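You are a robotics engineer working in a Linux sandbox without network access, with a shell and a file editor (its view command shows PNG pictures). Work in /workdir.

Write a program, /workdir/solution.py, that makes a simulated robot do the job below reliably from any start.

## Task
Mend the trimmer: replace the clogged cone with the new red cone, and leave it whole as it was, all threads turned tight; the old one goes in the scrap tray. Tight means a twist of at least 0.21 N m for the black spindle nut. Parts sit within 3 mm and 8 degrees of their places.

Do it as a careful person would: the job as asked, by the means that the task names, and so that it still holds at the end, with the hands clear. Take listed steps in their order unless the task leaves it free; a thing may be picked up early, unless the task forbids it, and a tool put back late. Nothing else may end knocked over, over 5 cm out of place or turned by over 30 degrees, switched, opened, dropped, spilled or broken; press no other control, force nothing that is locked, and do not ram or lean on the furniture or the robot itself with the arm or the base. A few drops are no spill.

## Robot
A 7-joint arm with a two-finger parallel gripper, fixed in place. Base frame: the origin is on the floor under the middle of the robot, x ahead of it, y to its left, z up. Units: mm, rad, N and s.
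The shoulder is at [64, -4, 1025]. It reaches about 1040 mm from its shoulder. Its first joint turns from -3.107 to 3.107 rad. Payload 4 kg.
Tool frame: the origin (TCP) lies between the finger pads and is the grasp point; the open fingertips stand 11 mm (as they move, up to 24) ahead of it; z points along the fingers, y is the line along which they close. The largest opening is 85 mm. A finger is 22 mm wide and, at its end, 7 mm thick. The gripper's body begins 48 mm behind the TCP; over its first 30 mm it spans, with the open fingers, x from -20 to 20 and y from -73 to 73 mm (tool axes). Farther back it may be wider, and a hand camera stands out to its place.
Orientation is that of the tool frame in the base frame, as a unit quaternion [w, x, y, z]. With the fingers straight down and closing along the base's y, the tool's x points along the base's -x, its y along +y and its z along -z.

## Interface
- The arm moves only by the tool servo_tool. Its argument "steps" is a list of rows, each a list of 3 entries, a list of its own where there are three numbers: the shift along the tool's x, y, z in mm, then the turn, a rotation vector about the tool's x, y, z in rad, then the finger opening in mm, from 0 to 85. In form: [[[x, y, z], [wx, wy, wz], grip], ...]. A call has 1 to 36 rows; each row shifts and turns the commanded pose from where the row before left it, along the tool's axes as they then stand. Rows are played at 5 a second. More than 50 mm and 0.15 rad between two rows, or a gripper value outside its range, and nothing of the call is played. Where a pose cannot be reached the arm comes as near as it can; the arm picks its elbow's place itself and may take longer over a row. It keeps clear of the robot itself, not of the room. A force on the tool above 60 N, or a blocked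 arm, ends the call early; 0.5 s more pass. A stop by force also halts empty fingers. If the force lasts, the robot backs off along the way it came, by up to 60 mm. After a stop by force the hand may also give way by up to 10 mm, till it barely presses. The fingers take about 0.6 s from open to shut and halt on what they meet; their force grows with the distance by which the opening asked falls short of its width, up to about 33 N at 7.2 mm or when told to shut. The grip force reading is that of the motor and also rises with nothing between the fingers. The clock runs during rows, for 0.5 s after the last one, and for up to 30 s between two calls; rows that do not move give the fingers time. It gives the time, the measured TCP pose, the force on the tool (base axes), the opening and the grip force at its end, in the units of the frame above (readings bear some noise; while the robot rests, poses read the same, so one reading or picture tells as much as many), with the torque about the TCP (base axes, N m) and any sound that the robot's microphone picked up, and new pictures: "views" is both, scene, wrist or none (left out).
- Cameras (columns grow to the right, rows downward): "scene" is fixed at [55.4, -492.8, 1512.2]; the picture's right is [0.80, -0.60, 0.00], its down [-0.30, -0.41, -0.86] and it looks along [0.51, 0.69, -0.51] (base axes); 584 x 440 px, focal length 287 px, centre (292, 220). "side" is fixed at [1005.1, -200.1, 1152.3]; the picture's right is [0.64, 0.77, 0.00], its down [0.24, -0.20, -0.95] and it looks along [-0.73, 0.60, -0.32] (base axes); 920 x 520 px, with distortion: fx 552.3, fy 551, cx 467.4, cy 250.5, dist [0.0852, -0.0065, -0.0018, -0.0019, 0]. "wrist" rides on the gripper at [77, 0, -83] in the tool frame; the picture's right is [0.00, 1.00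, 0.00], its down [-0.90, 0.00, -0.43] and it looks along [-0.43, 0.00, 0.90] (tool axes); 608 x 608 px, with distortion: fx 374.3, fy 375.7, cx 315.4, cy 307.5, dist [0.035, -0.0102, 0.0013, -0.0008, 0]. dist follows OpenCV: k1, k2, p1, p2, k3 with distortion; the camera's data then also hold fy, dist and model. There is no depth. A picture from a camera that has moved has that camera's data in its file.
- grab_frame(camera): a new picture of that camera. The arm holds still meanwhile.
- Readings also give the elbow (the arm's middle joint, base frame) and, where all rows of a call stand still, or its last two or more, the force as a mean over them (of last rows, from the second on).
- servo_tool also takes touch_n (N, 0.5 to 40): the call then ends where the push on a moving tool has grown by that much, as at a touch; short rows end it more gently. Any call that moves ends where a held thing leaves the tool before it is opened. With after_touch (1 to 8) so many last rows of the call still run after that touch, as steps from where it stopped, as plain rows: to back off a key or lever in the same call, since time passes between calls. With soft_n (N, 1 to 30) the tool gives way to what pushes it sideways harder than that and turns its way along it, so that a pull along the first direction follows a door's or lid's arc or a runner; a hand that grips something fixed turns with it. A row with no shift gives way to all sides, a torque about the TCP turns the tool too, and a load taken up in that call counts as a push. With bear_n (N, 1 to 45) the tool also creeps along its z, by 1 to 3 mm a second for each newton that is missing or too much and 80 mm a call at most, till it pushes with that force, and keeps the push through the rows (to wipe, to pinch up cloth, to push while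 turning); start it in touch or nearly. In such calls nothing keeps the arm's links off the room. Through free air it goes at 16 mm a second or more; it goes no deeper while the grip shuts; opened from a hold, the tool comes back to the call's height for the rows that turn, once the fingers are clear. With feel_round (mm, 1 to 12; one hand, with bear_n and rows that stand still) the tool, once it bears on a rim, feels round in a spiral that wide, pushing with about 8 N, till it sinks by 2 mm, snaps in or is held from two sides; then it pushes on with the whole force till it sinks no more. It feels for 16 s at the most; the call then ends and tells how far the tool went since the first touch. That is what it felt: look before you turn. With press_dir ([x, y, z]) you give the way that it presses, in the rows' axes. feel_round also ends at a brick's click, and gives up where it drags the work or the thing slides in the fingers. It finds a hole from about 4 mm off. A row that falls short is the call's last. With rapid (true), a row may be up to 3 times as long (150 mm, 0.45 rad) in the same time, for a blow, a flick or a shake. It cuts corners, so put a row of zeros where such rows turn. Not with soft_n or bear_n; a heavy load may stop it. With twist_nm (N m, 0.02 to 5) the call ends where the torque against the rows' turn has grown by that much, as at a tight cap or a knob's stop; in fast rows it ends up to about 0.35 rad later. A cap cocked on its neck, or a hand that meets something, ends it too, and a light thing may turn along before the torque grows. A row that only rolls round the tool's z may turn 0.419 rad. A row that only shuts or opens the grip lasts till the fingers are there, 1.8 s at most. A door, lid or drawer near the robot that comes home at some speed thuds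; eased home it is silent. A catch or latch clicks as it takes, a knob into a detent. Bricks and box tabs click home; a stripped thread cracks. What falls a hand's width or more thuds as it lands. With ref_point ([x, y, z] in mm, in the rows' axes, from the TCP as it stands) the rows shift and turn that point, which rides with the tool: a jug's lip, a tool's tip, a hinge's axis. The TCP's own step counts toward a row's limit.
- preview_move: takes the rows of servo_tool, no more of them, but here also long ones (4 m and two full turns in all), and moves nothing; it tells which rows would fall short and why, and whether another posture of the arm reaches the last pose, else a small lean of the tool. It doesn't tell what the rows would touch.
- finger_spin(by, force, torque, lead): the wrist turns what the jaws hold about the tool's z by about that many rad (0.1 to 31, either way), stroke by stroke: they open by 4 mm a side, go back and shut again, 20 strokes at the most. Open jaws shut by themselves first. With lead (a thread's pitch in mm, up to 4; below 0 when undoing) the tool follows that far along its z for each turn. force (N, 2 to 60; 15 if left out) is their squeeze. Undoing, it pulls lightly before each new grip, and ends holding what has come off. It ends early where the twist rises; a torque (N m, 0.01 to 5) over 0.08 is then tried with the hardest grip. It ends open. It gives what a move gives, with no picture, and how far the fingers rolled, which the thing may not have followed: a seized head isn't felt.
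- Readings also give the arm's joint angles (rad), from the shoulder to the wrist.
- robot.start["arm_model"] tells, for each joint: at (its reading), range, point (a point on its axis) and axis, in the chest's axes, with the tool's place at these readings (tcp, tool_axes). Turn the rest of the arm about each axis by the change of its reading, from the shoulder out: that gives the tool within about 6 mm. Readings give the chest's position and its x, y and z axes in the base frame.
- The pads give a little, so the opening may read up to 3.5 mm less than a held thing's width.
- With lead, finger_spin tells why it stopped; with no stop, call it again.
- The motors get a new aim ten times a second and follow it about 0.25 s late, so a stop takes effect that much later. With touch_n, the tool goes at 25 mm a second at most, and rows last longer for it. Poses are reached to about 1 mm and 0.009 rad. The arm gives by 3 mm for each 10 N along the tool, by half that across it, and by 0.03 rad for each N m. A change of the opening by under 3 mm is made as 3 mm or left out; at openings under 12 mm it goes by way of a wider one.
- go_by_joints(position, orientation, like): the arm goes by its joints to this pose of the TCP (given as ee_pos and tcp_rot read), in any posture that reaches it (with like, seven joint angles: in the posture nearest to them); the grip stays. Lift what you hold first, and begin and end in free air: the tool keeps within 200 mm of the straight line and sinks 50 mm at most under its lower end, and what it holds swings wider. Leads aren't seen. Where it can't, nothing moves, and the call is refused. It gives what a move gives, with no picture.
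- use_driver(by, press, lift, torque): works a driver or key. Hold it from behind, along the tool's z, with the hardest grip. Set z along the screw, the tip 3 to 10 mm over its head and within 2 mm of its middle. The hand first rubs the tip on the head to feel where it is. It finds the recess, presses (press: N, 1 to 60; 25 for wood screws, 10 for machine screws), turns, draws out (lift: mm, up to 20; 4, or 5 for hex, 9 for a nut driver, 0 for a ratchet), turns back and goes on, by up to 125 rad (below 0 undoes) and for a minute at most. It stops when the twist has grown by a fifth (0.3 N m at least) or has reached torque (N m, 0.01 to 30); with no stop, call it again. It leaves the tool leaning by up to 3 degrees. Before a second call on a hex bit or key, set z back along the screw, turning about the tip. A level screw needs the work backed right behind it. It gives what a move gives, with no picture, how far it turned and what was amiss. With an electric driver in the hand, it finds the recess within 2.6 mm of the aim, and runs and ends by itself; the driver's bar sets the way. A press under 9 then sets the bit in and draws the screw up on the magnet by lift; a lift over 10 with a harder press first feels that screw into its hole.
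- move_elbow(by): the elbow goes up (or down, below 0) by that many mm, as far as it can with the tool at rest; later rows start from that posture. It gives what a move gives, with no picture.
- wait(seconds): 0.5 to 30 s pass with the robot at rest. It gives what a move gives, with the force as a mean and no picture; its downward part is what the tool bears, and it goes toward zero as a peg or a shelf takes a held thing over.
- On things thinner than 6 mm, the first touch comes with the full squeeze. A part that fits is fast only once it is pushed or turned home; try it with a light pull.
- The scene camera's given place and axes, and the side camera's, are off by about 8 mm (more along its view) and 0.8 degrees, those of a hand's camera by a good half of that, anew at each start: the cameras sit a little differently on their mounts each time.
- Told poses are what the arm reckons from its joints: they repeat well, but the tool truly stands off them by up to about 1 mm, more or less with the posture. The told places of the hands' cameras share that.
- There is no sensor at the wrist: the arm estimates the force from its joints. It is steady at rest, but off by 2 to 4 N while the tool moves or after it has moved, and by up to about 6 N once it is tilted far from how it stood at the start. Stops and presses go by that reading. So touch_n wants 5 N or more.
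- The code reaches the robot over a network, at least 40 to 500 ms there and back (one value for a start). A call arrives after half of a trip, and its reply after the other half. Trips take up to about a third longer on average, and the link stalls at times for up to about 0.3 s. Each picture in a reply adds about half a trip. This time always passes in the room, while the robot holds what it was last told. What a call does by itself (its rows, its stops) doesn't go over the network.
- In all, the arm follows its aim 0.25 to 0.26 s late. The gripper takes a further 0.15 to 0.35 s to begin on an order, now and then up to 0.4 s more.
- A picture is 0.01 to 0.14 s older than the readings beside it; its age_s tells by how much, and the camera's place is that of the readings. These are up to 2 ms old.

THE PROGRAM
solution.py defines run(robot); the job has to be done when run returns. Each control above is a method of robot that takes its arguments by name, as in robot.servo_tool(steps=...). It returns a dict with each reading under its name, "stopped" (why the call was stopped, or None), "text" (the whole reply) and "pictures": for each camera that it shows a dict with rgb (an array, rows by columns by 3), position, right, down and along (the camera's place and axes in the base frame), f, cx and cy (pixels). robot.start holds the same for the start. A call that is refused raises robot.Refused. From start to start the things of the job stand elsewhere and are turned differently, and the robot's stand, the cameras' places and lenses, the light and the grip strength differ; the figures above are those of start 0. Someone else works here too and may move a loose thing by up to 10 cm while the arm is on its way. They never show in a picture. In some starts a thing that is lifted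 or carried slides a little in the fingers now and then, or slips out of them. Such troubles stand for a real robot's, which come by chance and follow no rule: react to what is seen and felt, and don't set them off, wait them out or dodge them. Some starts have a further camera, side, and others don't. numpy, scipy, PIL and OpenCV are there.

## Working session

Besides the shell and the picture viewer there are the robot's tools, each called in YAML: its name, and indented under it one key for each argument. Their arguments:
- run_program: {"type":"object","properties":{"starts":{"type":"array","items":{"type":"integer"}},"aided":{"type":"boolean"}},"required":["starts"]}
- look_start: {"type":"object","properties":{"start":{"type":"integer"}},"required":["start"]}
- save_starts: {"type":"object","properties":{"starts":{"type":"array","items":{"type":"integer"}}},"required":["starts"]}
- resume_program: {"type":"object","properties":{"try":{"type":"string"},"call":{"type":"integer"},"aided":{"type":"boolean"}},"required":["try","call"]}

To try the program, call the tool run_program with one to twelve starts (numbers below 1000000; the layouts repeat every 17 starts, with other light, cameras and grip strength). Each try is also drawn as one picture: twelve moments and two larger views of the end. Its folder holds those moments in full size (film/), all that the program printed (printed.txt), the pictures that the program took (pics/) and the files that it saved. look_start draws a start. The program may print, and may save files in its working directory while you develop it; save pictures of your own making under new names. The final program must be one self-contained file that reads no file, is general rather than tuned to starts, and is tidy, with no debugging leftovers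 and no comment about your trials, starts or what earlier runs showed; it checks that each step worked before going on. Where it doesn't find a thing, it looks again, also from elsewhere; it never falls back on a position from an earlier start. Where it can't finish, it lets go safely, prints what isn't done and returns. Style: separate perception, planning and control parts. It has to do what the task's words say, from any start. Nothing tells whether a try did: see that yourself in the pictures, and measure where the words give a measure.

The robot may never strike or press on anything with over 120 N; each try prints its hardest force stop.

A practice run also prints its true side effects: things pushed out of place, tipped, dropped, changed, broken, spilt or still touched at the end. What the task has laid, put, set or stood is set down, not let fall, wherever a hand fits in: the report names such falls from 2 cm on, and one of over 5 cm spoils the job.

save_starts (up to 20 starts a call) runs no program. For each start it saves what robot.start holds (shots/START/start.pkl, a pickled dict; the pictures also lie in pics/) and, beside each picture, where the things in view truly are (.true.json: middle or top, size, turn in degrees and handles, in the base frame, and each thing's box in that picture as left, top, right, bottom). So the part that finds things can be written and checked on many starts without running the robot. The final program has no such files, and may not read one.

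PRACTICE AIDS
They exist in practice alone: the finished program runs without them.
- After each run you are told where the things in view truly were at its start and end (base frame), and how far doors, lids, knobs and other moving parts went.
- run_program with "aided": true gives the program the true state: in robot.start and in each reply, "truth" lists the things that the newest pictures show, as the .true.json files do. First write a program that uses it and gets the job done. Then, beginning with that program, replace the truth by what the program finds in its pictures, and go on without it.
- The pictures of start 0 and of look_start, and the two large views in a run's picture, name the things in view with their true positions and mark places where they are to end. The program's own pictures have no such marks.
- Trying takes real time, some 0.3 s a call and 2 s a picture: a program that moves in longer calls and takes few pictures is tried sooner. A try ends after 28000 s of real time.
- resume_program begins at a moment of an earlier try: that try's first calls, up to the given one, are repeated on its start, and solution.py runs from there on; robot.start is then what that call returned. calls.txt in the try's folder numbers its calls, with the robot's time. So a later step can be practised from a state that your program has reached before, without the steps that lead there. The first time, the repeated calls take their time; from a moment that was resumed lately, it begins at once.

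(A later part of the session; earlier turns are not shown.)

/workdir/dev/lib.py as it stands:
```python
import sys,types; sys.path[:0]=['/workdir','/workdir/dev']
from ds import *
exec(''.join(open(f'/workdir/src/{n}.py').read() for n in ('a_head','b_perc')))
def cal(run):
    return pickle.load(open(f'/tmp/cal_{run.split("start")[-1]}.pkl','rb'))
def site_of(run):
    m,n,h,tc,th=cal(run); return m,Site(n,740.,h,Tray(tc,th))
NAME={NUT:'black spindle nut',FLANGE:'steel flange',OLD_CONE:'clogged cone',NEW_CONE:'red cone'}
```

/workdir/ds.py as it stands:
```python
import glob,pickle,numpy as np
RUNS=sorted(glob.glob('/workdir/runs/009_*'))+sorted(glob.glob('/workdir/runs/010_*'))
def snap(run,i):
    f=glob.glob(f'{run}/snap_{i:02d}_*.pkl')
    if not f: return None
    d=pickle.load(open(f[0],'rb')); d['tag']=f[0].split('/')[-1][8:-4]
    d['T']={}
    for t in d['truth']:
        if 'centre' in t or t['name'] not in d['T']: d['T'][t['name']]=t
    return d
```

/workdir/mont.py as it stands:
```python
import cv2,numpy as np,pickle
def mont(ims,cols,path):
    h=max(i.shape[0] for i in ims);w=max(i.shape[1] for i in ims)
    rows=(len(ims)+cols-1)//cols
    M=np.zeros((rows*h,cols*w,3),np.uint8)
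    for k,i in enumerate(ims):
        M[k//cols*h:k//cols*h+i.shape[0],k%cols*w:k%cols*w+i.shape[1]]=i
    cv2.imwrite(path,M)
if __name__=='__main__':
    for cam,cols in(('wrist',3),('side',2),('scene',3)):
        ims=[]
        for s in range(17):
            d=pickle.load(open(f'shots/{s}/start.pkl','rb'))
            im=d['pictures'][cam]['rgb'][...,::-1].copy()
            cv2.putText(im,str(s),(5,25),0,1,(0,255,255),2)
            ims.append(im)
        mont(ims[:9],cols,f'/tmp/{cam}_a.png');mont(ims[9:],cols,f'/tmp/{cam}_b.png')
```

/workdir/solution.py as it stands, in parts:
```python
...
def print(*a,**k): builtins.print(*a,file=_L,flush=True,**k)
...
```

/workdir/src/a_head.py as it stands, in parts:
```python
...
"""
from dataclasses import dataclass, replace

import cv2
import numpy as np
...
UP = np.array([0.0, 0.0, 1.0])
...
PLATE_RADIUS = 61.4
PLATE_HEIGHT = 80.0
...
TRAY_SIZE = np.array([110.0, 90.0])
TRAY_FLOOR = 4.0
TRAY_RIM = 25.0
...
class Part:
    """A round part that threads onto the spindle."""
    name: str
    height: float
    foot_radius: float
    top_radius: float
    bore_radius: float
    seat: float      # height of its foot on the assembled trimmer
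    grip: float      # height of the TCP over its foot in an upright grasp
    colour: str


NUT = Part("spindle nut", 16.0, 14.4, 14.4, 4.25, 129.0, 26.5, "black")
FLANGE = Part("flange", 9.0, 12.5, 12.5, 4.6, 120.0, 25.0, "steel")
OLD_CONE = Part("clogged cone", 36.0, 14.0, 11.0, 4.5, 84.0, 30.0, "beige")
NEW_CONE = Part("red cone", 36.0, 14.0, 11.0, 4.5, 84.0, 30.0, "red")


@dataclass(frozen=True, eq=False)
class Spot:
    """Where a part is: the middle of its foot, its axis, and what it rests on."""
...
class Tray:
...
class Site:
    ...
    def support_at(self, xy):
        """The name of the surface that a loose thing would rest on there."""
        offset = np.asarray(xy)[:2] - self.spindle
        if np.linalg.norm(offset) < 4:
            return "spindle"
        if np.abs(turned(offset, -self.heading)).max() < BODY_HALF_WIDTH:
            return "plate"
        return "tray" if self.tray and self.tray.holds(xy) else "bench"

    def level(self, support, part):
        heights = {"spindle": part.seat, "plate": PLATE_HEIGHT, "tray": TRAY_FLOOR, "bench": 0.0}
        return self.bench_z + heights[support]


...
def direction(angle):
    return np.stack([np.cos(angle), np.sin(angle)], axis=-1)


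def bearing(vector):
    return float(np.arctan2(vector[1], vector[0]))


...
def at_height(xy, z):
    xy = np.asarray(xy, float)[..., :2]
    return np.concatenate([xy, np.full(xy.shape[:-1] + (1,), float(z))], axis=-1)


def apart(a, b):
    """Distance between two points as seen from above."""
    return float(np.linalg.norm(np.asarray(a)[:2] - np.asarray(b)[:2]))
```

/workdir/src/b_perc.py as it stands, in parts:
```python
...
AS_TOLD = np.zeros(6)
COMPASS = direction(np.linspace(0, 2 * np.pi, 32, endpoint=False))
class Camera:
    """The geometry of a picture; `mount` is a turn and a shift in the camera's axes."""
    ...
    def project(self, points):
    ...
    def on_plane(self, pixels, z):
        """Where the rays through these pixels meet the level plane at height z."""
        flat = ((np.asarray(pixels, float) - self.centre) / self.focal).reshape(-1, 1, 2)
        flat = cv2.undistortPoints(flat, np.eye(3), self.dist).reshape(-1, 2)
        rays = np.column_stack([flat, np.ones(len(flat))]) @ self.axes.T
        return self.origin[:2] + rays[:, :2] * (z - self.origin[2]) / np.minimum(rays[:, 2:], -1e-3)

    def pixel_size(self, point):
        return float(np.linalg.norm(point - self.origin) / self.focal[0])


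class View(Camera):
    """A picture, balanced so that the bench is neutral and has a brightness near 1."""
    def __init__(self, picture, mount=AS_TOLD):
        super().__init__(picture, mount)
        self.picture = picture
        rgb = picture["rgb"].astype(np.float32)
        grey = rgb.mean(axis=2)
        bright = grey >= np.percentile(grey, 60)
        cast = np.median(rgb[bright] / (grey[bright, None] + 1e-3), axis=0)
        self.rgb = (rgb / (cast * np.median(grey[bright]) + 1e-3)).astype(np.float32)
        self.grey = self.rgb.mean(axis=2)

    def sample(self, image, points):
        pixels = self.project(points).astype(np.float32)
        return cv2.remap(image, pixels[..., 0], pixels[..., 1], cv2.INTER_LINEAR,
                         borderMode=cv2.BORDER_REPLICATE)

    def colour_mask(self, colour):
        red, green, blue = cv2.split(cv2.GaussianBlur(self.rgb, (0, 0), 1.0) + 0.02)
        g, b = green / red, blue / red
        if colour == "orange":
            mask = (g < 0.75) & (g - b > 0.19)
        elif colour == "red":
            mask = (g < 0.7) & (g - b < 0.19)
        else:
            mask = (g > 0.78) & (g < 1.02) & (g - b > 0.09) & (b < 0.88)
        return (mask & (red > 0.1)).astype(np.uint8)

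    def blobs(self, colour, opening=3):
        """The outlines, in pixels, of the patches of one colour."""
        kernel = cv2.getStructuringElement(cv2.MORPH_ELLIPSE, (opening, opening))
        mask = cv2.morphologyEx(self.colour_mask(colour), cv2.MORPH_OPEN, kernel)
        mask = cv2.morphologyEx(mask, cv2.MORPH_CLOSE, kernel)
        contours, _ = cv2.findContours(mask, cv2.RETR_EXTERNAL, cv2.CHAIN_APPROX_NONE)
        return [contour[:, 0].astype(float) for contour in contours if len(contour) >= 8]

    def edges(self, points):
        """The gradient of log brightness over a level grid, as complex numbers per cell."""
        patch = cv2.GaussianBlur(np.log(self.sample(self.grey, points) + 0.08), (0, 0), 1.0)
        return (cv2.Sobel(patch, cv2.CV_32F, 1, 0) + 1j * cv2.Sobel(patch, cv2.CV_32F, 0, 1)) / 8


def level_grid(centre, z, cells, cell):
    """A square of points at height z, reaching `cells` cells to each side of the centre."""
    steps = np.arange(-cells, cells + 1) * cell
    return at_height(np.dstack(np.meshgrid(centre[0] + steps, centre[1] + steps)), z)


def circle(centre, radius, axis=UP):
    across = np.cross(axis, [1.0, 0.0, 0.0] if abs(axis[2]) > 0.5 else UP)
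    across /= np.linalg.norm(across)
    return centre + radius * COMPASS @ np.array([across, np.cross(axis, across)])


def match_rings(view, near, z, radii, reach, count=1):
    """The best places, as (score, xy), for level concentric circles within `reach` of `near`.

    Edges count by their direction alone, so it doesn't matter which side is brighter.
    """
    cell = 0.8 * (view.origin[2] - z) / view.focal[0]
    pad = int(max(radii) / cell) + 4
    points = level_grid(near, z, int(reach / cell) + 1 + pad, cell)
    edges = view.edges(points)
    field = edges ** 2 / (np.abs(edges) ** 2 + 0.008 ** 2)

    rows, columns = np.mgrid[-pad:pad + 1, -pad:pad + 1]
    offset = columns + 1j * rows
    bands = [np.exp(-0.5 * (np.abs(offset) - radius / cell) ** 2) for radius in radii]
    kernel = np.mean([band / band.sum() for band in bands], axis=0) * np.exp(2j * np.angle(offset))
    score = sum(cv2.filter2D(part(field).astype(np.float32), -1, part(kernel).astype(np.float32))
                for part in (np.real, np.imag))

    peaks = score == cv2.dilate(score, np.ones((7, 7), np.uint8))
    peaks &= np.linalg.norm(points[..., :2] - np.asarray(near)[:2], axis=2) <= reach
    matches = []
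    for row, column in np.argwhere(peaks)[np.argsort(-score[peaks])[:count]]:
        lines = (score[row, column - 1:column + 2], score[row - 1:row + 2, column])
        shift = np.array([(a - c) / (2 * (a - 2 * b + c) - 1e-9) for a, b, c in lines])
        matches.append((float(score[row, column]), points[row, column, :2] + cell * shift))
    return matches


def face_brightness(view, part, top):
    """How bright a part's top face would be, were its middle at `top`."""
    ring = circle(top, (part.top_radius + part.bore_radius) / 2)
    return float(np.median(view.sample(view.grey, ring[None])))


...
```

View /tmp/a.png

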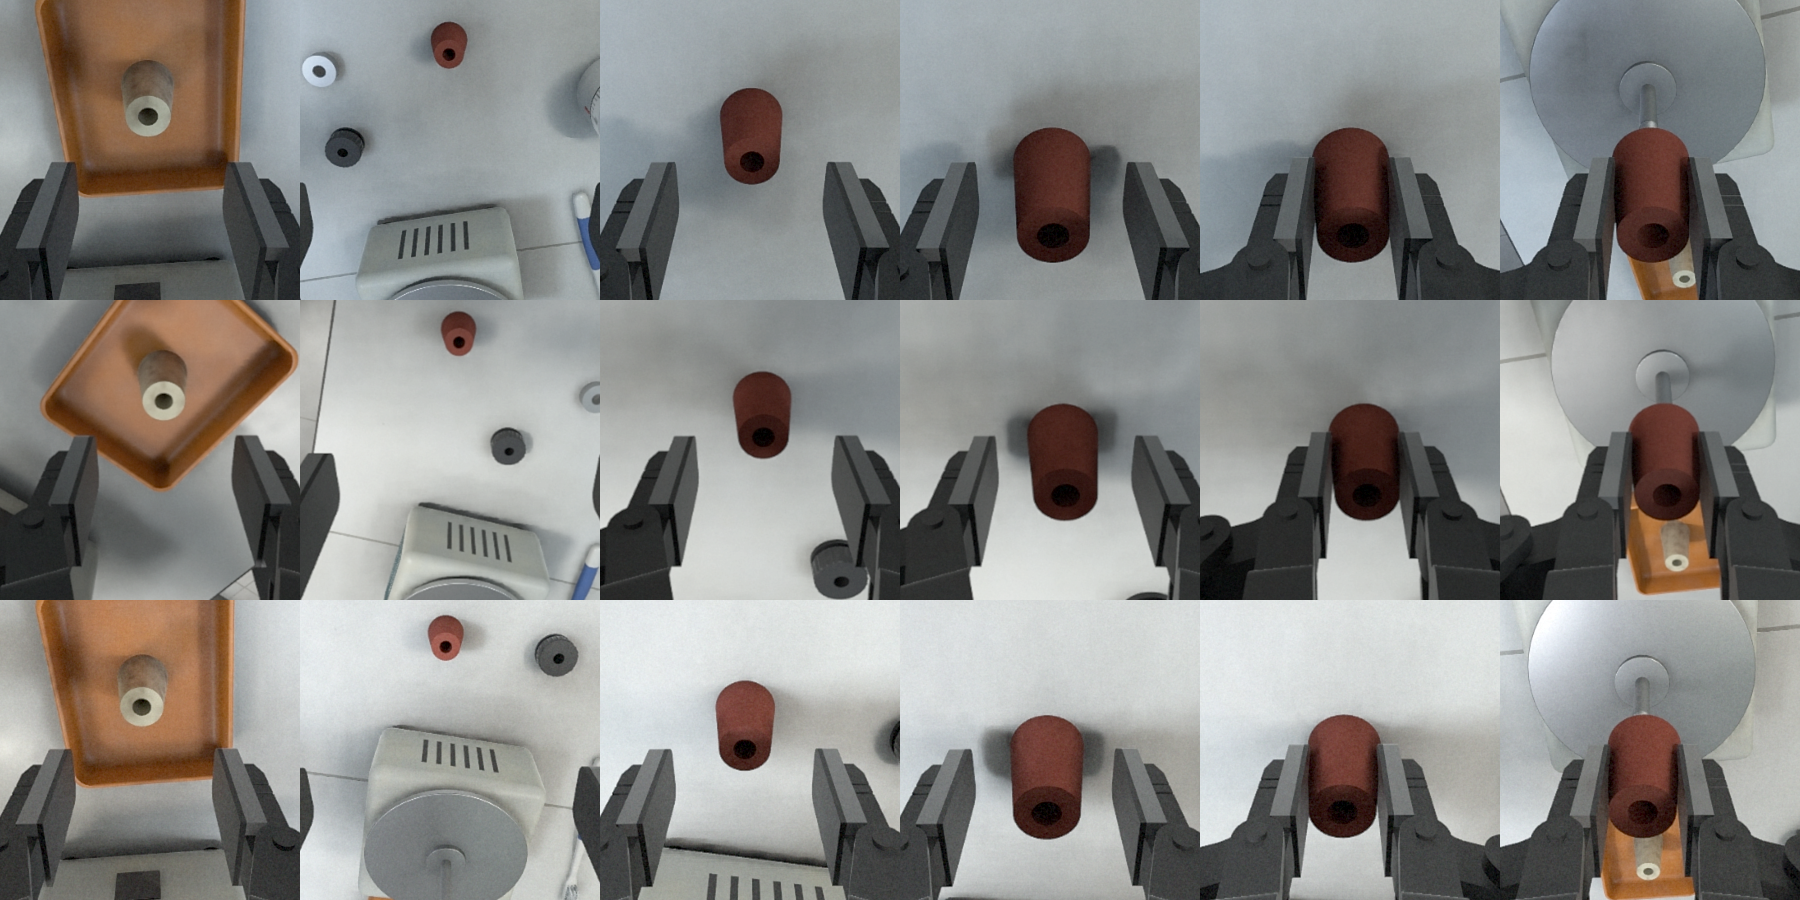

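```bash
cd /workdir; python - <<'EOF'
import re
h=open('src/a_head.py').read()
h=h.replace('12.5, 12.5, 4.6,','12.5, 12.5, 4.8,').replace('14.0, 11.0, 4.5,','14.0, 10.1, 4.35,')
open('src/a_head.py','w').write(h)
p=open('src/b_perc.py').read()
p=p[:p.index('def face_brightness')]
p=p.replace('''        self.grey = self.rgb.mean(axis=2)
''','''        self.grey = self.rgb.mean(axis=2)
        self._masks = {}
''')
a=p.index('    def colour_mask'); b=p.index('    def blobs')
p=p[:a]+'''    def colour_mask(self, colour):
        if not self._masks:
            red, green, blue = cv2.split(cv2.GaussianBlur(self.rgb, (0, 0), 1.0) + 0.02)
            g, b = green / red, blue / red
            masks = {"orange": (g < 0.75) & (g - b > 0.19) & (red > 0.1),
                     "red": (g < 0.7) & (g - b < 0.19) & (red > 0.1),
                     "beige": (g > 0.78) & (g < 1.02) & (g - b > 0.09) & (b < 0.88) & (red > 0.2),
                     "black": (g > 0.7) & (green < 0.45),
                     "steel": (b > 0.88) & (green > 0.4)}
            self._masks = {name: mask.astype(np.uint8) for name, mask in masks.items()}
        return self._masks[colour]

    def share(self, colour, points):
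        """The share of these points that show in the given colour."""
        return float(self.sample(self.colour_mask(colour), points.reshape(1, -1, 3)).mean())

'''+p[b:]
p+='''def facing_arc(view, centre, radius, half_angle):
    """Points of a level circle on the side that faces the camera."""
    angles = bearing(view.origin - centre) + np.linspace(-half_angle, half_angle, 15)
    return at_height(centre[:2] + radius * direction(angles), centre[2])


def find_top_face(view, part, near, z, reach):
    """Places within `reach` of `near` that show the part's top face at height z, as (score, xy)."""
    middle = (part.top_radius + part.bore_radius) / 2
    return [(score, xy)
            for score, xy in match_rings(view, near, z, (part.top_radius, part.bore_radius), reach, 4)
            if score > 0.45 and view.share(part.colour, circle(at_height(xy, z), middle)) > 0.6]


def find_trays(view, bench_z):
    """Orange patches, as (misfit to the tray's size, tray), best first."""
    found = []
    for outline in view.blobs("orange"):
        ground = view.on_plane(outline, bench_z + 0.7 * TRAY_RIM).astype(np.float32)
        centre, size, degrees = cv2.minAreaRect(ground)
        heading = np.radians(degrees) + (np.pi / 2 if size[1] > size[0] else 0)
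        misfit = np.abs(np.log((np.sort(size)[::-1] + 1) / TRAY_SIZE)).max()
        found.append((float(misfit), Tray(np.array(centre), heading)))
    return sorted(found, key=lambda item: item[0])


def find_trimmer(view, bench_z):
    """The spindle of the assembled trimmer: a round plate with the black nut over its middle."""
    plate_z = bench_z + PLATE_HEIGHT
    below = view.on_plane(view.centre, plate_z)[0]
    for score, xy in match_rings(view, below, plate_z, (PLATE_RADIUS,), 330, 3):
        nuts = find_top_face(view, NUT, xy, bench_z + NUT.seat + NUT.height, 12)
        if score > 0.35 and nuts:
            return nuts[0][1]
    return None


def calibrate(pictures, spindle, z):
    """The hand camera's mount and the spindle's place, from pictures of the nut's top at height z.

    Gives (mount, spindle), or None where the pictures don't agree on them.
    """
    spread = np.array([0.01, 0.01, 0.01, 8.0, 8.0, 8.0])
    guess = np.r_[AS_TOLD, spindle]
    for reach in (30, 6, 3):
        sightings = []
        for picture in pictures:
            view = View(picture, guess[:6])
            for _, xy in find_top_face(view, NUT, guess[6:], z, reach)[:1]:
                sightings.append((picture, view.project(at_height(xy, z))))
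        if len(sightings) < 4:
            return None

        def errors(values):
            misses = [Camera(picture, values[:6]).project(at_height(values[6:], z)) - pixel
                      for picture, pixel in sightings]
            return np.r_[np.concatenate(misses), 0.5 * values[:6] / spread]

        fit = least_squares(errors, guess, loss="soft_l1", f_scale=0.5, x_scale=np.r_[spread, 1, 1])
        guess = fit.x
    agreed = len(sightings) >= len(pictures) - 2 and np.median(np.abs(fit.fun[:-6])) < 1.0
    return (guess[:6], guess[6:]) if agreed else None


def body_heading(views, site):
    """How the trimmer's square body is turned, from the straight edges round its plate."""
    points = level_grid(site.spindle, site.bench_z + PLATE_HEIGHT - 5, 120, 1.0)
    radius = np.linalg.norm(points[..., :2] - site.spindle, axis=2)
    edges = np.concatenate([view.edges(points)[(radius > PLATE_RADIUS + 8) & (radius < 105)]
                            for view in views])
    return float(np.angle(np.sum(edges ** 4 / (np.abs(edges) ** 2 + 0.01 ** 2) ** 2)) / 4)


def cone_on_spindle(view, cone, site):
    """Whether the spindle shows this cone's colour all the way down to its seat."""
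    seat = at_height(site.spindle, site.level("spindle", cone))
    return all(view.share(cone.colour, facing_arc(view, seat + height * UP, cone.radius_at(height), 0.7))
               > 0.6 for height in (5.0, 10.0))


def cone_covered(view, cone, site):
    """Whether something hides the top face of the cone on the spindle."""
    top = at_height(site.spindle, site.level("spindle", cone) + cone.height)
    return view.share(cone.colour, facing_arc(view, top, 7.5, 1.5)) < 0.3


def nut_height(view, site):
    """The height of the nut's foot on the spindle, or None if it isn't there."""
    tops = site.level("spindle", NUT) + NUT.height + np.arange(-2.0, 14.0, 2.0)
    faces = [(score, at_height(xy, z)) for z in tops
             for score, xy in find_top_face(view, NUT, site.spindle, z, 2.0)]
    if not faces:
        return None
    ray = max(faces, key=lambda face: face[0])[1] - view.origin
    along = (site.spindle - view.origin[:2]) @ ray[:2] / (ray[:2] @ ray[:2])
    return float(view.origin[2] + along * ray[2] - NUT.height)


def find_on_spindle(view, part, site):
    z = site.level("spindle", part)
    if part is NUT:
        z = nut_height(view, site)
        there = z is not None
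    elif part is FLANGE:
        there = any(cone_on_spindle(view, cone, site) and cone_covered(view, cone, site) for cone in CONES)
    else:
        there = cone_on_spindle(view, part, site)
    return Spot(at_height(site.spindle, z), UP, "spindle") if there else None


def find_standing(view, part, site, near, reach):
    found = []
    for support in LOOSE_SUPPORTS:
        z = site.level(support, part)
        found += [(score, Spot(at_height(xy, z), UP, support))
                  for score, xy in find_top_face(view, part, near, z + part.height, reach)
                  if site.support_at(xy) == support]
    return max(found, key=lambda item: item[0])[1] if found else None


def lying_spot(cone, site, support, values):
    """A cone on its side with its middle over (x, y) and its top towards a heading."""
    x, y, heading = values
    slant = np.arctan((cone.foot_radius - cone.top_radius) / cone.height)
    axis = np.r_[np.cos(slant) * direction(heading), -np.sin(slant)]
    middle = np.array([x, y, site.level(support, cone) + cone.radius_at(cone.height / 2)])
    return Spot(middle - axis * cone.height / 2, axis, support)


def silhouette(camera, part, spot):
    """The pixels of a part's two rims."""
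    return camera.project(np.r_[circle(spot.foot, part.foot_radius, spot.axis),
                                circle(spot.foot + part.height * spot.axis, part.top_radius, spot.axis)])


def find_lying(view, cone, site, near, reach):
    """A cone on its side, by fitting its silhouette to the patches of its colour."""
    found = []
    for outline, support in product(view.blobs(cone.colour, 5), LOOSE_SUPPORTS):
        z = site.level(support, cone) + cone.foot_radius
        xy = view.on_plane(outline.mean(axis=0), z)[0]
        scale = view.pixel_size(at_height(xy, z))
        seen = (outline @ COMPASS.T).max(axis=0)
        if (apart(xy, near) > reach + cone.height / 2 or site.support_at(xy) != support
                or not 20 < scale * np.ptp(outline, axis=0).max() < 70):
            continue

        def errors(values):
            model = silhouette(view, cone, lying_spot(cone, site, support, values))
            excess = (model @ COMPASS.T).max(axis=0) - seen
            return scale * (excess - np.clip(excess.mean(), 0.0, 2.0))

        for heading in np.arange(6) * np.pi / 3:
            fit = least_squares(errors, np.r_[xy, heading], loss="soft_l1", f_scale=0.5, max_nfev=20)
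            found.append((np.sqrt(np.mean(fit.fun ** 2)), lying_spot(cone, site, support, fit.x)))
    misfit, spot = min(found, key=lambda item: item[0], default=(np.inf, None))
    return spot if misfit < 1.2 else None


def find_part(view, part, site, near, reach):
    """The part's spot if it shows within about `reach` of `near`, else None."""
    spot = find_standing(view, part, site, near, reach)
    if spot is None and apart(view.origin, site.spindle) < 160:
        spot = find_on_spindle(view, part, site)
    if spot is None and part in CONES:
        spot = find_lying(view, part, site, near, reach)
    return spot


def over_tray_floor(view, site, xy):
    """Whether the tray shows round a place where something is about to be set down."""
    floor = at_height(xy, site.bench_z + TRAY_FLOOR)
    return view.share("orange", facing_arc(view, floor, 28.0, 1.2)) > 0.7


class Clutter:
    """Where the bench round a part shows the edges of other things."""
    CELL = 1.5
    CELLS = 90

    def __init__(self, view, part, spot, bench_z):
        points = level_grid(spot.foot, bench_z, self.CELLS, self.CELL)
        self.corner = points[0, 0, :2]
        patch = np.log(view.sample(view.grey, points) + 0.08)
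        patch = cv2.morphologyEx(patch, cv2.MORPH_CLOSE, np.ones((4, 4), np.uint8))  # wipes out tile joints
        patch = cv2.GaussianBlur(patch, (0, 0), 0.8)
        slope = np.hypot(cv2.Sobel(patch, cv2.CV_32F, 1, 0), cv2.Sobel(patch, cv2.CV_32F, 0, 1)) / 8
        own = np.zeros(view.grey.shape, np.uint8)
        cv2.fillConvexPoly(own, cv2.convexHull(silhouette(view, part, spot).astype(np.int32)), 1)
        slope[cv2.dilate(view.sample(own, points), np.ones((9, 9), np.uint8)) > 0] = 0
        self.map = cv2.GaussianBlur(cv2.dilate(np.clip(slope / 0.02 - 1, 0, 1), np.ones((7, 7), np.uint8)),
                                    (0, 0), 4.0)

    def at(self, points):
        cells = np.clip(np.rint((points[:, :2] - self.corner) / self.CELL), 0, 2 * self.CELLS).astype(int)
        return self.map[cells[:, 1], cells[:, 0]]


'''
open('src/b_perc.py','w').write(p)
h=h.replace('''    colour: str

''','''    colour: str

    def radius_at(self, height):
        return self.foot_radius + (self.top_radius - self.foot_radius) * height / self.height

''',1).replace('''84.0, 30.0, "red")
''','''84.0, 30.0, "red")
CONES = (OLD_CONE, NEW_CONE)
LOOSE_SUPPORTS = ("plate", "tray", "bench")
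''').replace('from dataclasses import dataclass, replace\n','from dataclasses import dataclass, replace\nfrom itertools import product\n')
h=h.replace('''        if np.linalg.norm(offset) < 4:
            return "spindle"''','''        if np.linalg.norm(offset) < 12:
            return "spindle"''')
open('src/a_head.py','w').write(h)
EOF
cat > dev/t9.py <<'EOF'
from lib import *
import time,collections
from mont import mont
bad=0;n=0;ims=[]
for run in RUNS:
    m,site=site_of(run); off=site.spindle-snap(run,0)['T']['black spindle nut']['centre'][:2]
    o=''
    for i in (2,4,12,19,27,28,29,30,31,36,37,39,40,45,46,48,49,55):
        s=snap(run,i)
        if not s or 'wrist' not in s['pictures']: continue
        v=View(s['pictures']['wrist'],m)
        for part in (NUT,FLANGE,OLD_CONE,NEW_CONE):
            t=s['T'].get(NAME[part]); sp=find_part(v,part,site,s['ee_pos'],130); n+=1
            near=t is not None and apart(t['centre'],s['ee_pos'])<60
            if sp is None:
                if near: o+=f' {i}:{part.name} missed;'
            else:
                e=None if t is None else (sp.foot+sp.axis*part.height/2-t['centre']-np.r_[off,0]).round(1)
                if e is None or abs(e).max()>2.5: o+=f' {i}:{part.name} {sp.support} {e};'
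        if i==28 and NAME[NEW_CONE] in s['T']:
            sp=find_part(v,NEW_CONE,site,s['ee_pos'],130)
            if sp:
                c=Clutter(v,NEW_CONE,sp,740); im=(np.clip(v.sample(v.rgb,level_grid(sp.foot,740,90,1.5))*190,0,255)).astype('u1')[...,::-1]
                ims+= [im,cv2.cvtColor((c.map*255).astype('u1'),cv2.COLOR_GRAY2BGR)]
    print(run[-3:],o)
mont(ims,8,'/tmp/a.png')
EOF
cd dev; time python t9.py
```

```text
bash:  2726 Killed                     python t9.py

real	0m47.305s
user	0m35.387s
sys	0m12.109s
```

View /tmp/a.png

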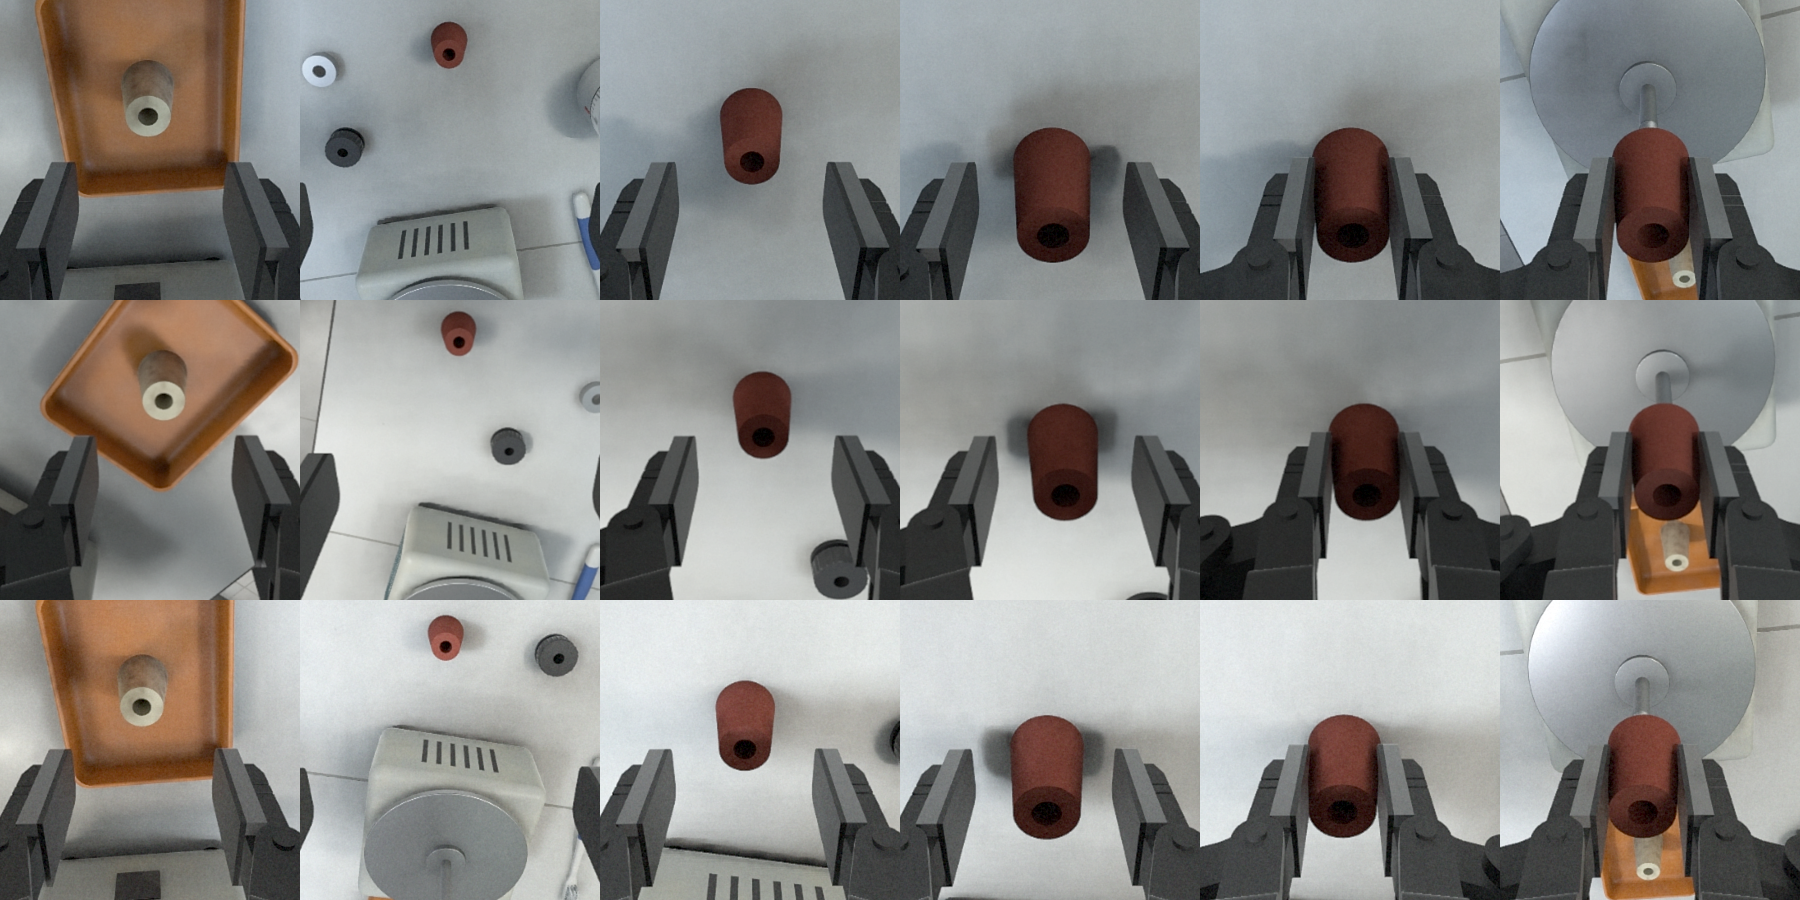

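```bash
cd /workdir; python - <<'EOF'
p=open('src/b_perc.py').read()
p=p.replace('''    cell = 0.8 * (view.origin[2] - z) / view.focal[0]
''','''    if view.origin[2] - z < 50:
        return []
    cell = max(0.8 * (view.origin[2] - z) / view.focal[0], reach / 400, 0.3)
''')
open('src/b_perc.py','w').write(p)
EOF
cd dev; time python t9.py
```

```text
rt0  2:spindle nut plate [ 23.4  -6.8 -49. ]; 4:spindle nut plate [-22.9   1.6 -49. ]; 28:spindle nut bench [-2.6  9.5  0. ]; 55:spindle nut plate [-10.1  21.7 -49. ];
t10  39:flange missed; 40:flange missed; 55:spindle nut plate [-25.2   0.1 -49. ];
t11  4:spindle nut plate [-24.9   5.2 -49. ]; 39:flange missed; 40:flange missed;
rt2  2:spindle nut plate [ 25.3  -6.2 -49. ]; 4:red cone bench [-4.   2.9 -6. ]; 28:spindle nut bench [3.  8.7 0. ]; 29:spindle nut bench [ 9.2 15.5  0. ]; 40:spindle nut bench [-11.4  95.4   0. ]; 55:spindle nut bench [ -35.3   60.6 -129. ];
rt6  2:spindle nut plate [ 14.3  19.6 -49. ]; 4:spindle nut plate [-17.7 -17.1 -49. ]; 30:spindle nut bench [18.1  3.3  0. ]; 39:spindle nut bench [60.4 74.9  0. ]; 39:flange missed; 40:flange missed;
rt7  2:spindle nut plate [ -4.8  23.5 -49. ]; 4:spindle nut plate [  1.  -24.1 -49. ];
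t18  2:spindle nut plate [ 21.8  -6.  -49. ]; 4:spindle nut plate [-21.8   1.3 -49. ]; 4:flange missed; 4:clogged cone missed; 30:flange bench [-3.  -0.4  0.5]; 39:spindle nut bench [-9.1 88.8  0. ]; 39:flange missed; 40:flange missed;
t20  2:spindle nut plate [ 23.4 -11.9 -49. ]; 4:spindle nut plate [-25.4   7.7 -49. ]; 39:spindle nut bench [-94.7  10.7   0. ]; 39:flange missed; 40:flange missed; 46:flange bench [  52.2  137.5 -119.5];
t21  39:flange missed; 40:flange missed;
t22  4:spindle nut plate [-25.   3. -49.];
t25  4:spindle nut plate [-25.9   0.3 -49. ]; 28:spindle nut bench [4.3 8.7 0. ]; 30:spindle nut bench [ 9.2 16.6  0. ];
t26  28:flange bench None;
t29  46:flange bench [  51.7  136.6 -119.5];
t30  4:spindle nut plate [-24.5   2.3 -49. ]; 46:flange bench [  51.3  136.1 -119.5]; 48:flange bench [  48.   138.6 -119.5];
t31  2:spindle nut plate [ 24.1  -4.2 -49. ]; 4:spindle nut plate [-24.7  -0.  -49. ];
t32  4:spindle nut plate [-25.6   0.7 -49. ]; 46:flange bench [  51.   136.2 -119.5]; 48:flange bench [  49.1  138.6 -119.5];
t33  2:spindle nut plate [ 25.9  -3.3 -49. ]; 4:spindle nut plate [-26.2  -1.6 -49. ];
real	7m29.274s
user	7m3.481s
sys	0m32.034s
```

View /tmp/a.png

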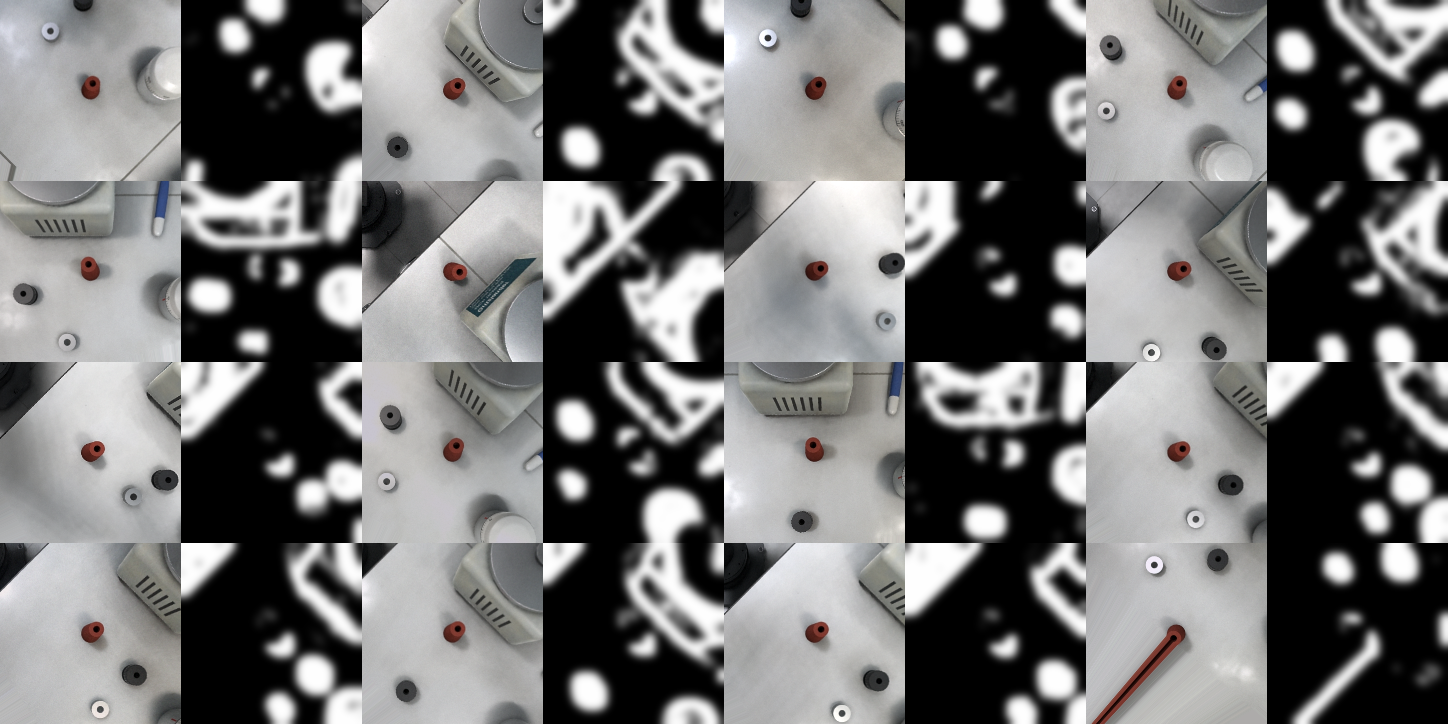

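```bash
cd /workdir; python - <<'EOF'
p=open('src/b_perc.py').read()
a=p.index('    bands = ['); b=p.index('    peaks = score')
p=p[:a]+'''    scores = []
    for radius in radii:
        band = np.exp(-0.5 * (np.abs(offset) - radius / cell) ** 2)
        kernel = (band / band.sum() * np.exp(2j * np.angle(offset))).astype(np.complex64)
        scores.append(cv2.filter2D(field.real, -1, kernel.real) + cv2.filter2D(field.imag, -1, kernel.imag))
    score = np.prod(np.maximum(scores, 0), axis=0) ** (1 / len(radii))

'''+p[b:]
p=p.replace("    peaks = score == cv2.dilate(score, np.ones((7, 7), np.uint8))\n","    peaks = (score > 0.1) & (score == cv2.dilate(score, np.ones((7, 7), np.uint8)))\n")
p=p.replace('''    def sample(self, image, points):
        pixels = self.project(points).astype(np.float32)
        return cv2.remap(image, pixels[..., 0], pixels[..., 1], cv2.INTER_LINEAR,
                         borderMode=cv2.BORDER_REPLICATE)
''','''    def sample(self, image, points, outside=0.0):
        pixels = self.project(points).astype(np.float32)
        return cv2.remap(image, pixels[..., 0], pixels[..., 1], cv2.INTER_LINEAR, borderValue=outside)
''')
p=p.replace('''        patch = cv2.GaussianBlur(np.log(self.sample(self.grey, points) + 0.08), (0, 0), 1.0)
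        return (cv2.Sobel(patch, cv2.CV_32F, 1, 0) + 1j * cv2.Sobel(patch, cv2.CV_32F, 0, 1)) / 8
''','''        patch = np.log(self.sample(self.grey, points, np.nan) + 0.08)
        if erase:
            patch = cv2.morphologyEx(patch, cv2.MORPH_CLOSE, np.ones((erase, erase), np.uint8))
        patch = cv2.GaussianBlur(patch, (0, 0), 1.0)
        dx, dy = (np.nan_to_num(cv2.Sobel(patch, cv2.CV_32F, *order)) for order in ((1, 0), (0, 1)))
        return (dx + 1j * dy) / 8
''').replace('''    def edges(self, points):
        """The gradient of log brightness over a level grid, as complex numbers per cell."""''','''    def edges(self, points, erase=0):
        """The gradient of log brightness over a level grid, as complex numbers per cell.

        Dark lines under `erase` cells wide are left out.
        """''')
a=p.index('        patch = np.log(view.sample(view.grey, points) + 0.08)'); b=p.index('    def at(self')
p=p[:a]+'''        slope = np.abs(view.edges(points, erase=4))
        own = np.zeros(view.grey.shape, np.uint8)
        cv2.fillConvexPoly(own, cv2.convexHull(silhouette(view, part, spot).astype(np.int32)), 1)
        shade = cv2.getStructuringElement(cv2.MORPH_ELLIPSE, (21, 21))
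        slope[cv2.dilate(view.sample(own, points), shade) > 0] = 0
        marked = cv2.dilate(np.clip(slope / 0.02 - 1, 0, 1), np.ones((7, 7), np.uint8))
        self.map = cv2.GaussianBlur(marked, (0, 0), 4.0)

'''+p[b:]
open('src/b_perc.py','w').write(p)
EOF
cat > dev/t10.py <<'EOF'
from lib import *
import collections
D=collections.defaultdict(list)
for run in RUNS:
    m,site=site_of(run); off=site.spindle-snap(run,0)['T']['black spindle nut']['centre'][:2]
    for part,idx in ((NUT,(0,1,2,3,5,6,11,46,47,48,49,55)),(FLANGE,(18,37,38,39,40)),(NEW_CONE,(28,29,30,31)),(OLD_CONE,(26,27))):
      for i in idx:
        s=snap(run,i)
        if not s or 'wrist' not in s['pictures'] or NAME[part] not in s['T']: continue
        v=View(s['pictures']['wrist'],m); c=np.array(s['T'][NAME[part]]['centre']); z=c[2]+part.height/2
        R=match_rings(v,c[:2],z,(part.top_radius,part.bore_radius),120 if i in(0,1,2,28,37,46,27) else 25,3)
        for sc,xy in R:
            p=at_height(xy,z); b=np.median(v.sample(v.grey,circle(p,(part.top_radius+part.bore_radius)/2)[None])); o=np.percentile(v.sample(v.grey,circle(p,part.top_radius+6)[None]),75)
            D[part.name,i,apart(xy,c[:2]+off)<3].append((sc,b,b/max(o,.01)))
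for k in sorted(D):
    a=np.array(D[k]); print(k,len(a),'score',a[:,0].min().round(2),a[:,0].max().round(2),*(['b',a[:,1].min().round(2),a[:,1].max().round(2),'rel',a[:,2].min().round(2),a[:,2].max().round(2)] if k[2] else [np.sort(a[:,0])[-4:].round(2)]))
EOF
cd dev; time python t10.py
```

```text
('clogged cone', 26, False) 32 score 0.21 0.31 [0.28 0.29 0.3  0.31]
('clogged cone', 26, True) 16 score 0.94 0.98 b 0.73 1.04 rel 1.4 1.72
('clogged cone', 27, False) 32 score 0.29 0.41 [0.37 0.38 0.4  0.41]
('clogged cone', 27, True) 16 score 0.96 0.98 b 0.71 1.03 rel 1.68 1.94
('flange', 18, False) 34 score 0.24 0.36 [0.34 0.35 0.35 0.36]
('flange', 18, True) 17 score 0.82 0.91 b 0.42 0.78 rel 0.55 0.82
('flange', 37, False) 26 score 0.33 0.68 [0.61 0.61 0.64 0.68]
('flange', 37, True) 13 score 0.83 0.89 b 0.68 0.93 rel 0.78 0.96
('flange', 38, False) 25 score 0.21 0.38 [0.3  0.3  0.3  0.38]
('flange', 38, True) 14 score 0.47 0.88 b 0.51 0.68 rel 0.57 0.8
('flange', 39, False) 26 score 0.25 0.42 [0.34 0.35 0.38 0.42]
('flange', 39, True) 13 score 0.55 0.83 b 0.36 0.53 rel 0.38 0.78
('flange', 40, False) 26 score 0.2 0.36 [0.31 0.32 0.32 0.36]
('flange', 40, True) 13 score 0.6 0.86 b 0.31 0.5 rel 0.37 0.88
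('red cone', 28, False) 32 score 0.29 0.85 [0.83 0.83 0.85 0.85]
('red cone', 28, True) 16 score 0.45 0.93 b 0.3 0.45 rel 0.36 0.68
('red cone', 29, False) 32 score 0.22 0.33 [0.3  0.31 0.32 0.33]
('red cone', 29, True) 16 score 0.84 0.94 b 0.13 0.41 rel 0.13 0.53
('red cone', 30, False) 32 score 0.21 0.32 [0.27 0.28 0.3  0.32]
('red cone', 30, True) 16 score 0.82 0.95 b 0.1 0.42 rel 0.09 0.43
('red cone', 31, False) 32 score 0.22 0.35 [0.31 0.31 0.32 0.35]
('red cone', 31, True) 16 score 0.46 0.94 b 0.07 0.4 rel 0.07 0.48
('spindle nut', 0, False) 34 score 0.25 0.59 [0.44 0.53 0.54 0.59]
('spindle nut', 0, True) 17 score 0.74 0.82 b 0.23 0.34 rel 0.24 0.36
('spindle nut', 1, False) 34 score 0.22 0.56 [0.43 0.44 0.49 0.56]
('spindle nut', 1, True) 17 score 0.51 0.77 b 0.2 0.27 rel 0.29 0.44
('spindle nut', 2, False) 33 score 0.25 0.34 [0.34 0.34 0.34 0.34]
('spindle nut', 2, True) 18 score 0.31 0.86 b 0.13 0.41 rel 0.19 0.36
('spindle nut', 3, False) 34 score 0.2 0.38 [0.32 0.34 0.35 0.38]
('spindle nut', 3, True) 17 score 0.72 0.85 b 0.17 0.39 rel 0.18 0.42
('spindle nut', 5, False) 34 score 0.21 0.38 [0.34 0.36 0.38 0.38]
('spindle nut', 5, True) 17 score 0.74 0.87 b 0.2 0.44 rel 0.29 0.37
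('spindle nut', 6, False) 34 score 0.22 0.32 [0.31 0.31 0.32 0.32]
('spindle nut', 6, True) 17 score 0.68 0.84 b 0.15 0.26 rel 0.14 0.29
('spindle nut', 11, False) 34 score 0.28 0.38 [0.35 0.35 0.35 0.38]
('spindle nut', 11, True) 17 score 0.85 0.91 b 0.14 0.31 rel 0.24 0.33
('spindle nut', 46, False) 26 score 0.3 0.43 [0.38 0.39 0.4  0.43]
('spindle nut', 46, True) 13 score 0.87 0.93 b 0.24 0.32 rel 0.29 0.36
('spindle nut', 47, False) 26 score 0.24 0.37 [0.3  0.35 0.36 0.37]
('spindle nut', 47, True) 13 score 0.79 0.94 b 0.19 0.28 rel 0.19 0.29
('spindle nut', 48, False) 26 score 0.25 0.35 [0.32 0.33 0.33 0.35]
('spindle nut', 48, True) 13 score 0.78 0.92 b 0.12 0.22 rel 0.12 0.28
('spindle nut', 49, False) 26 score 0.23 0.34 [0.31 0.32 0.33 0.34]
('spindle nut', 49, True) 13 score 0.75 0.88 b 0.09 0.17 rel 0.09 0.42
('spindle nut', 55, False) 26 score 0.21 0.34 [0.27 0.27 0.29 0.34]
('spindle nut', 55, True) 13 score 0.76 0.86 b 0.19 0.35 rel 0.21 0.31
real	0m36.069s
user	0m34.780s
sys	0m1.346s
```

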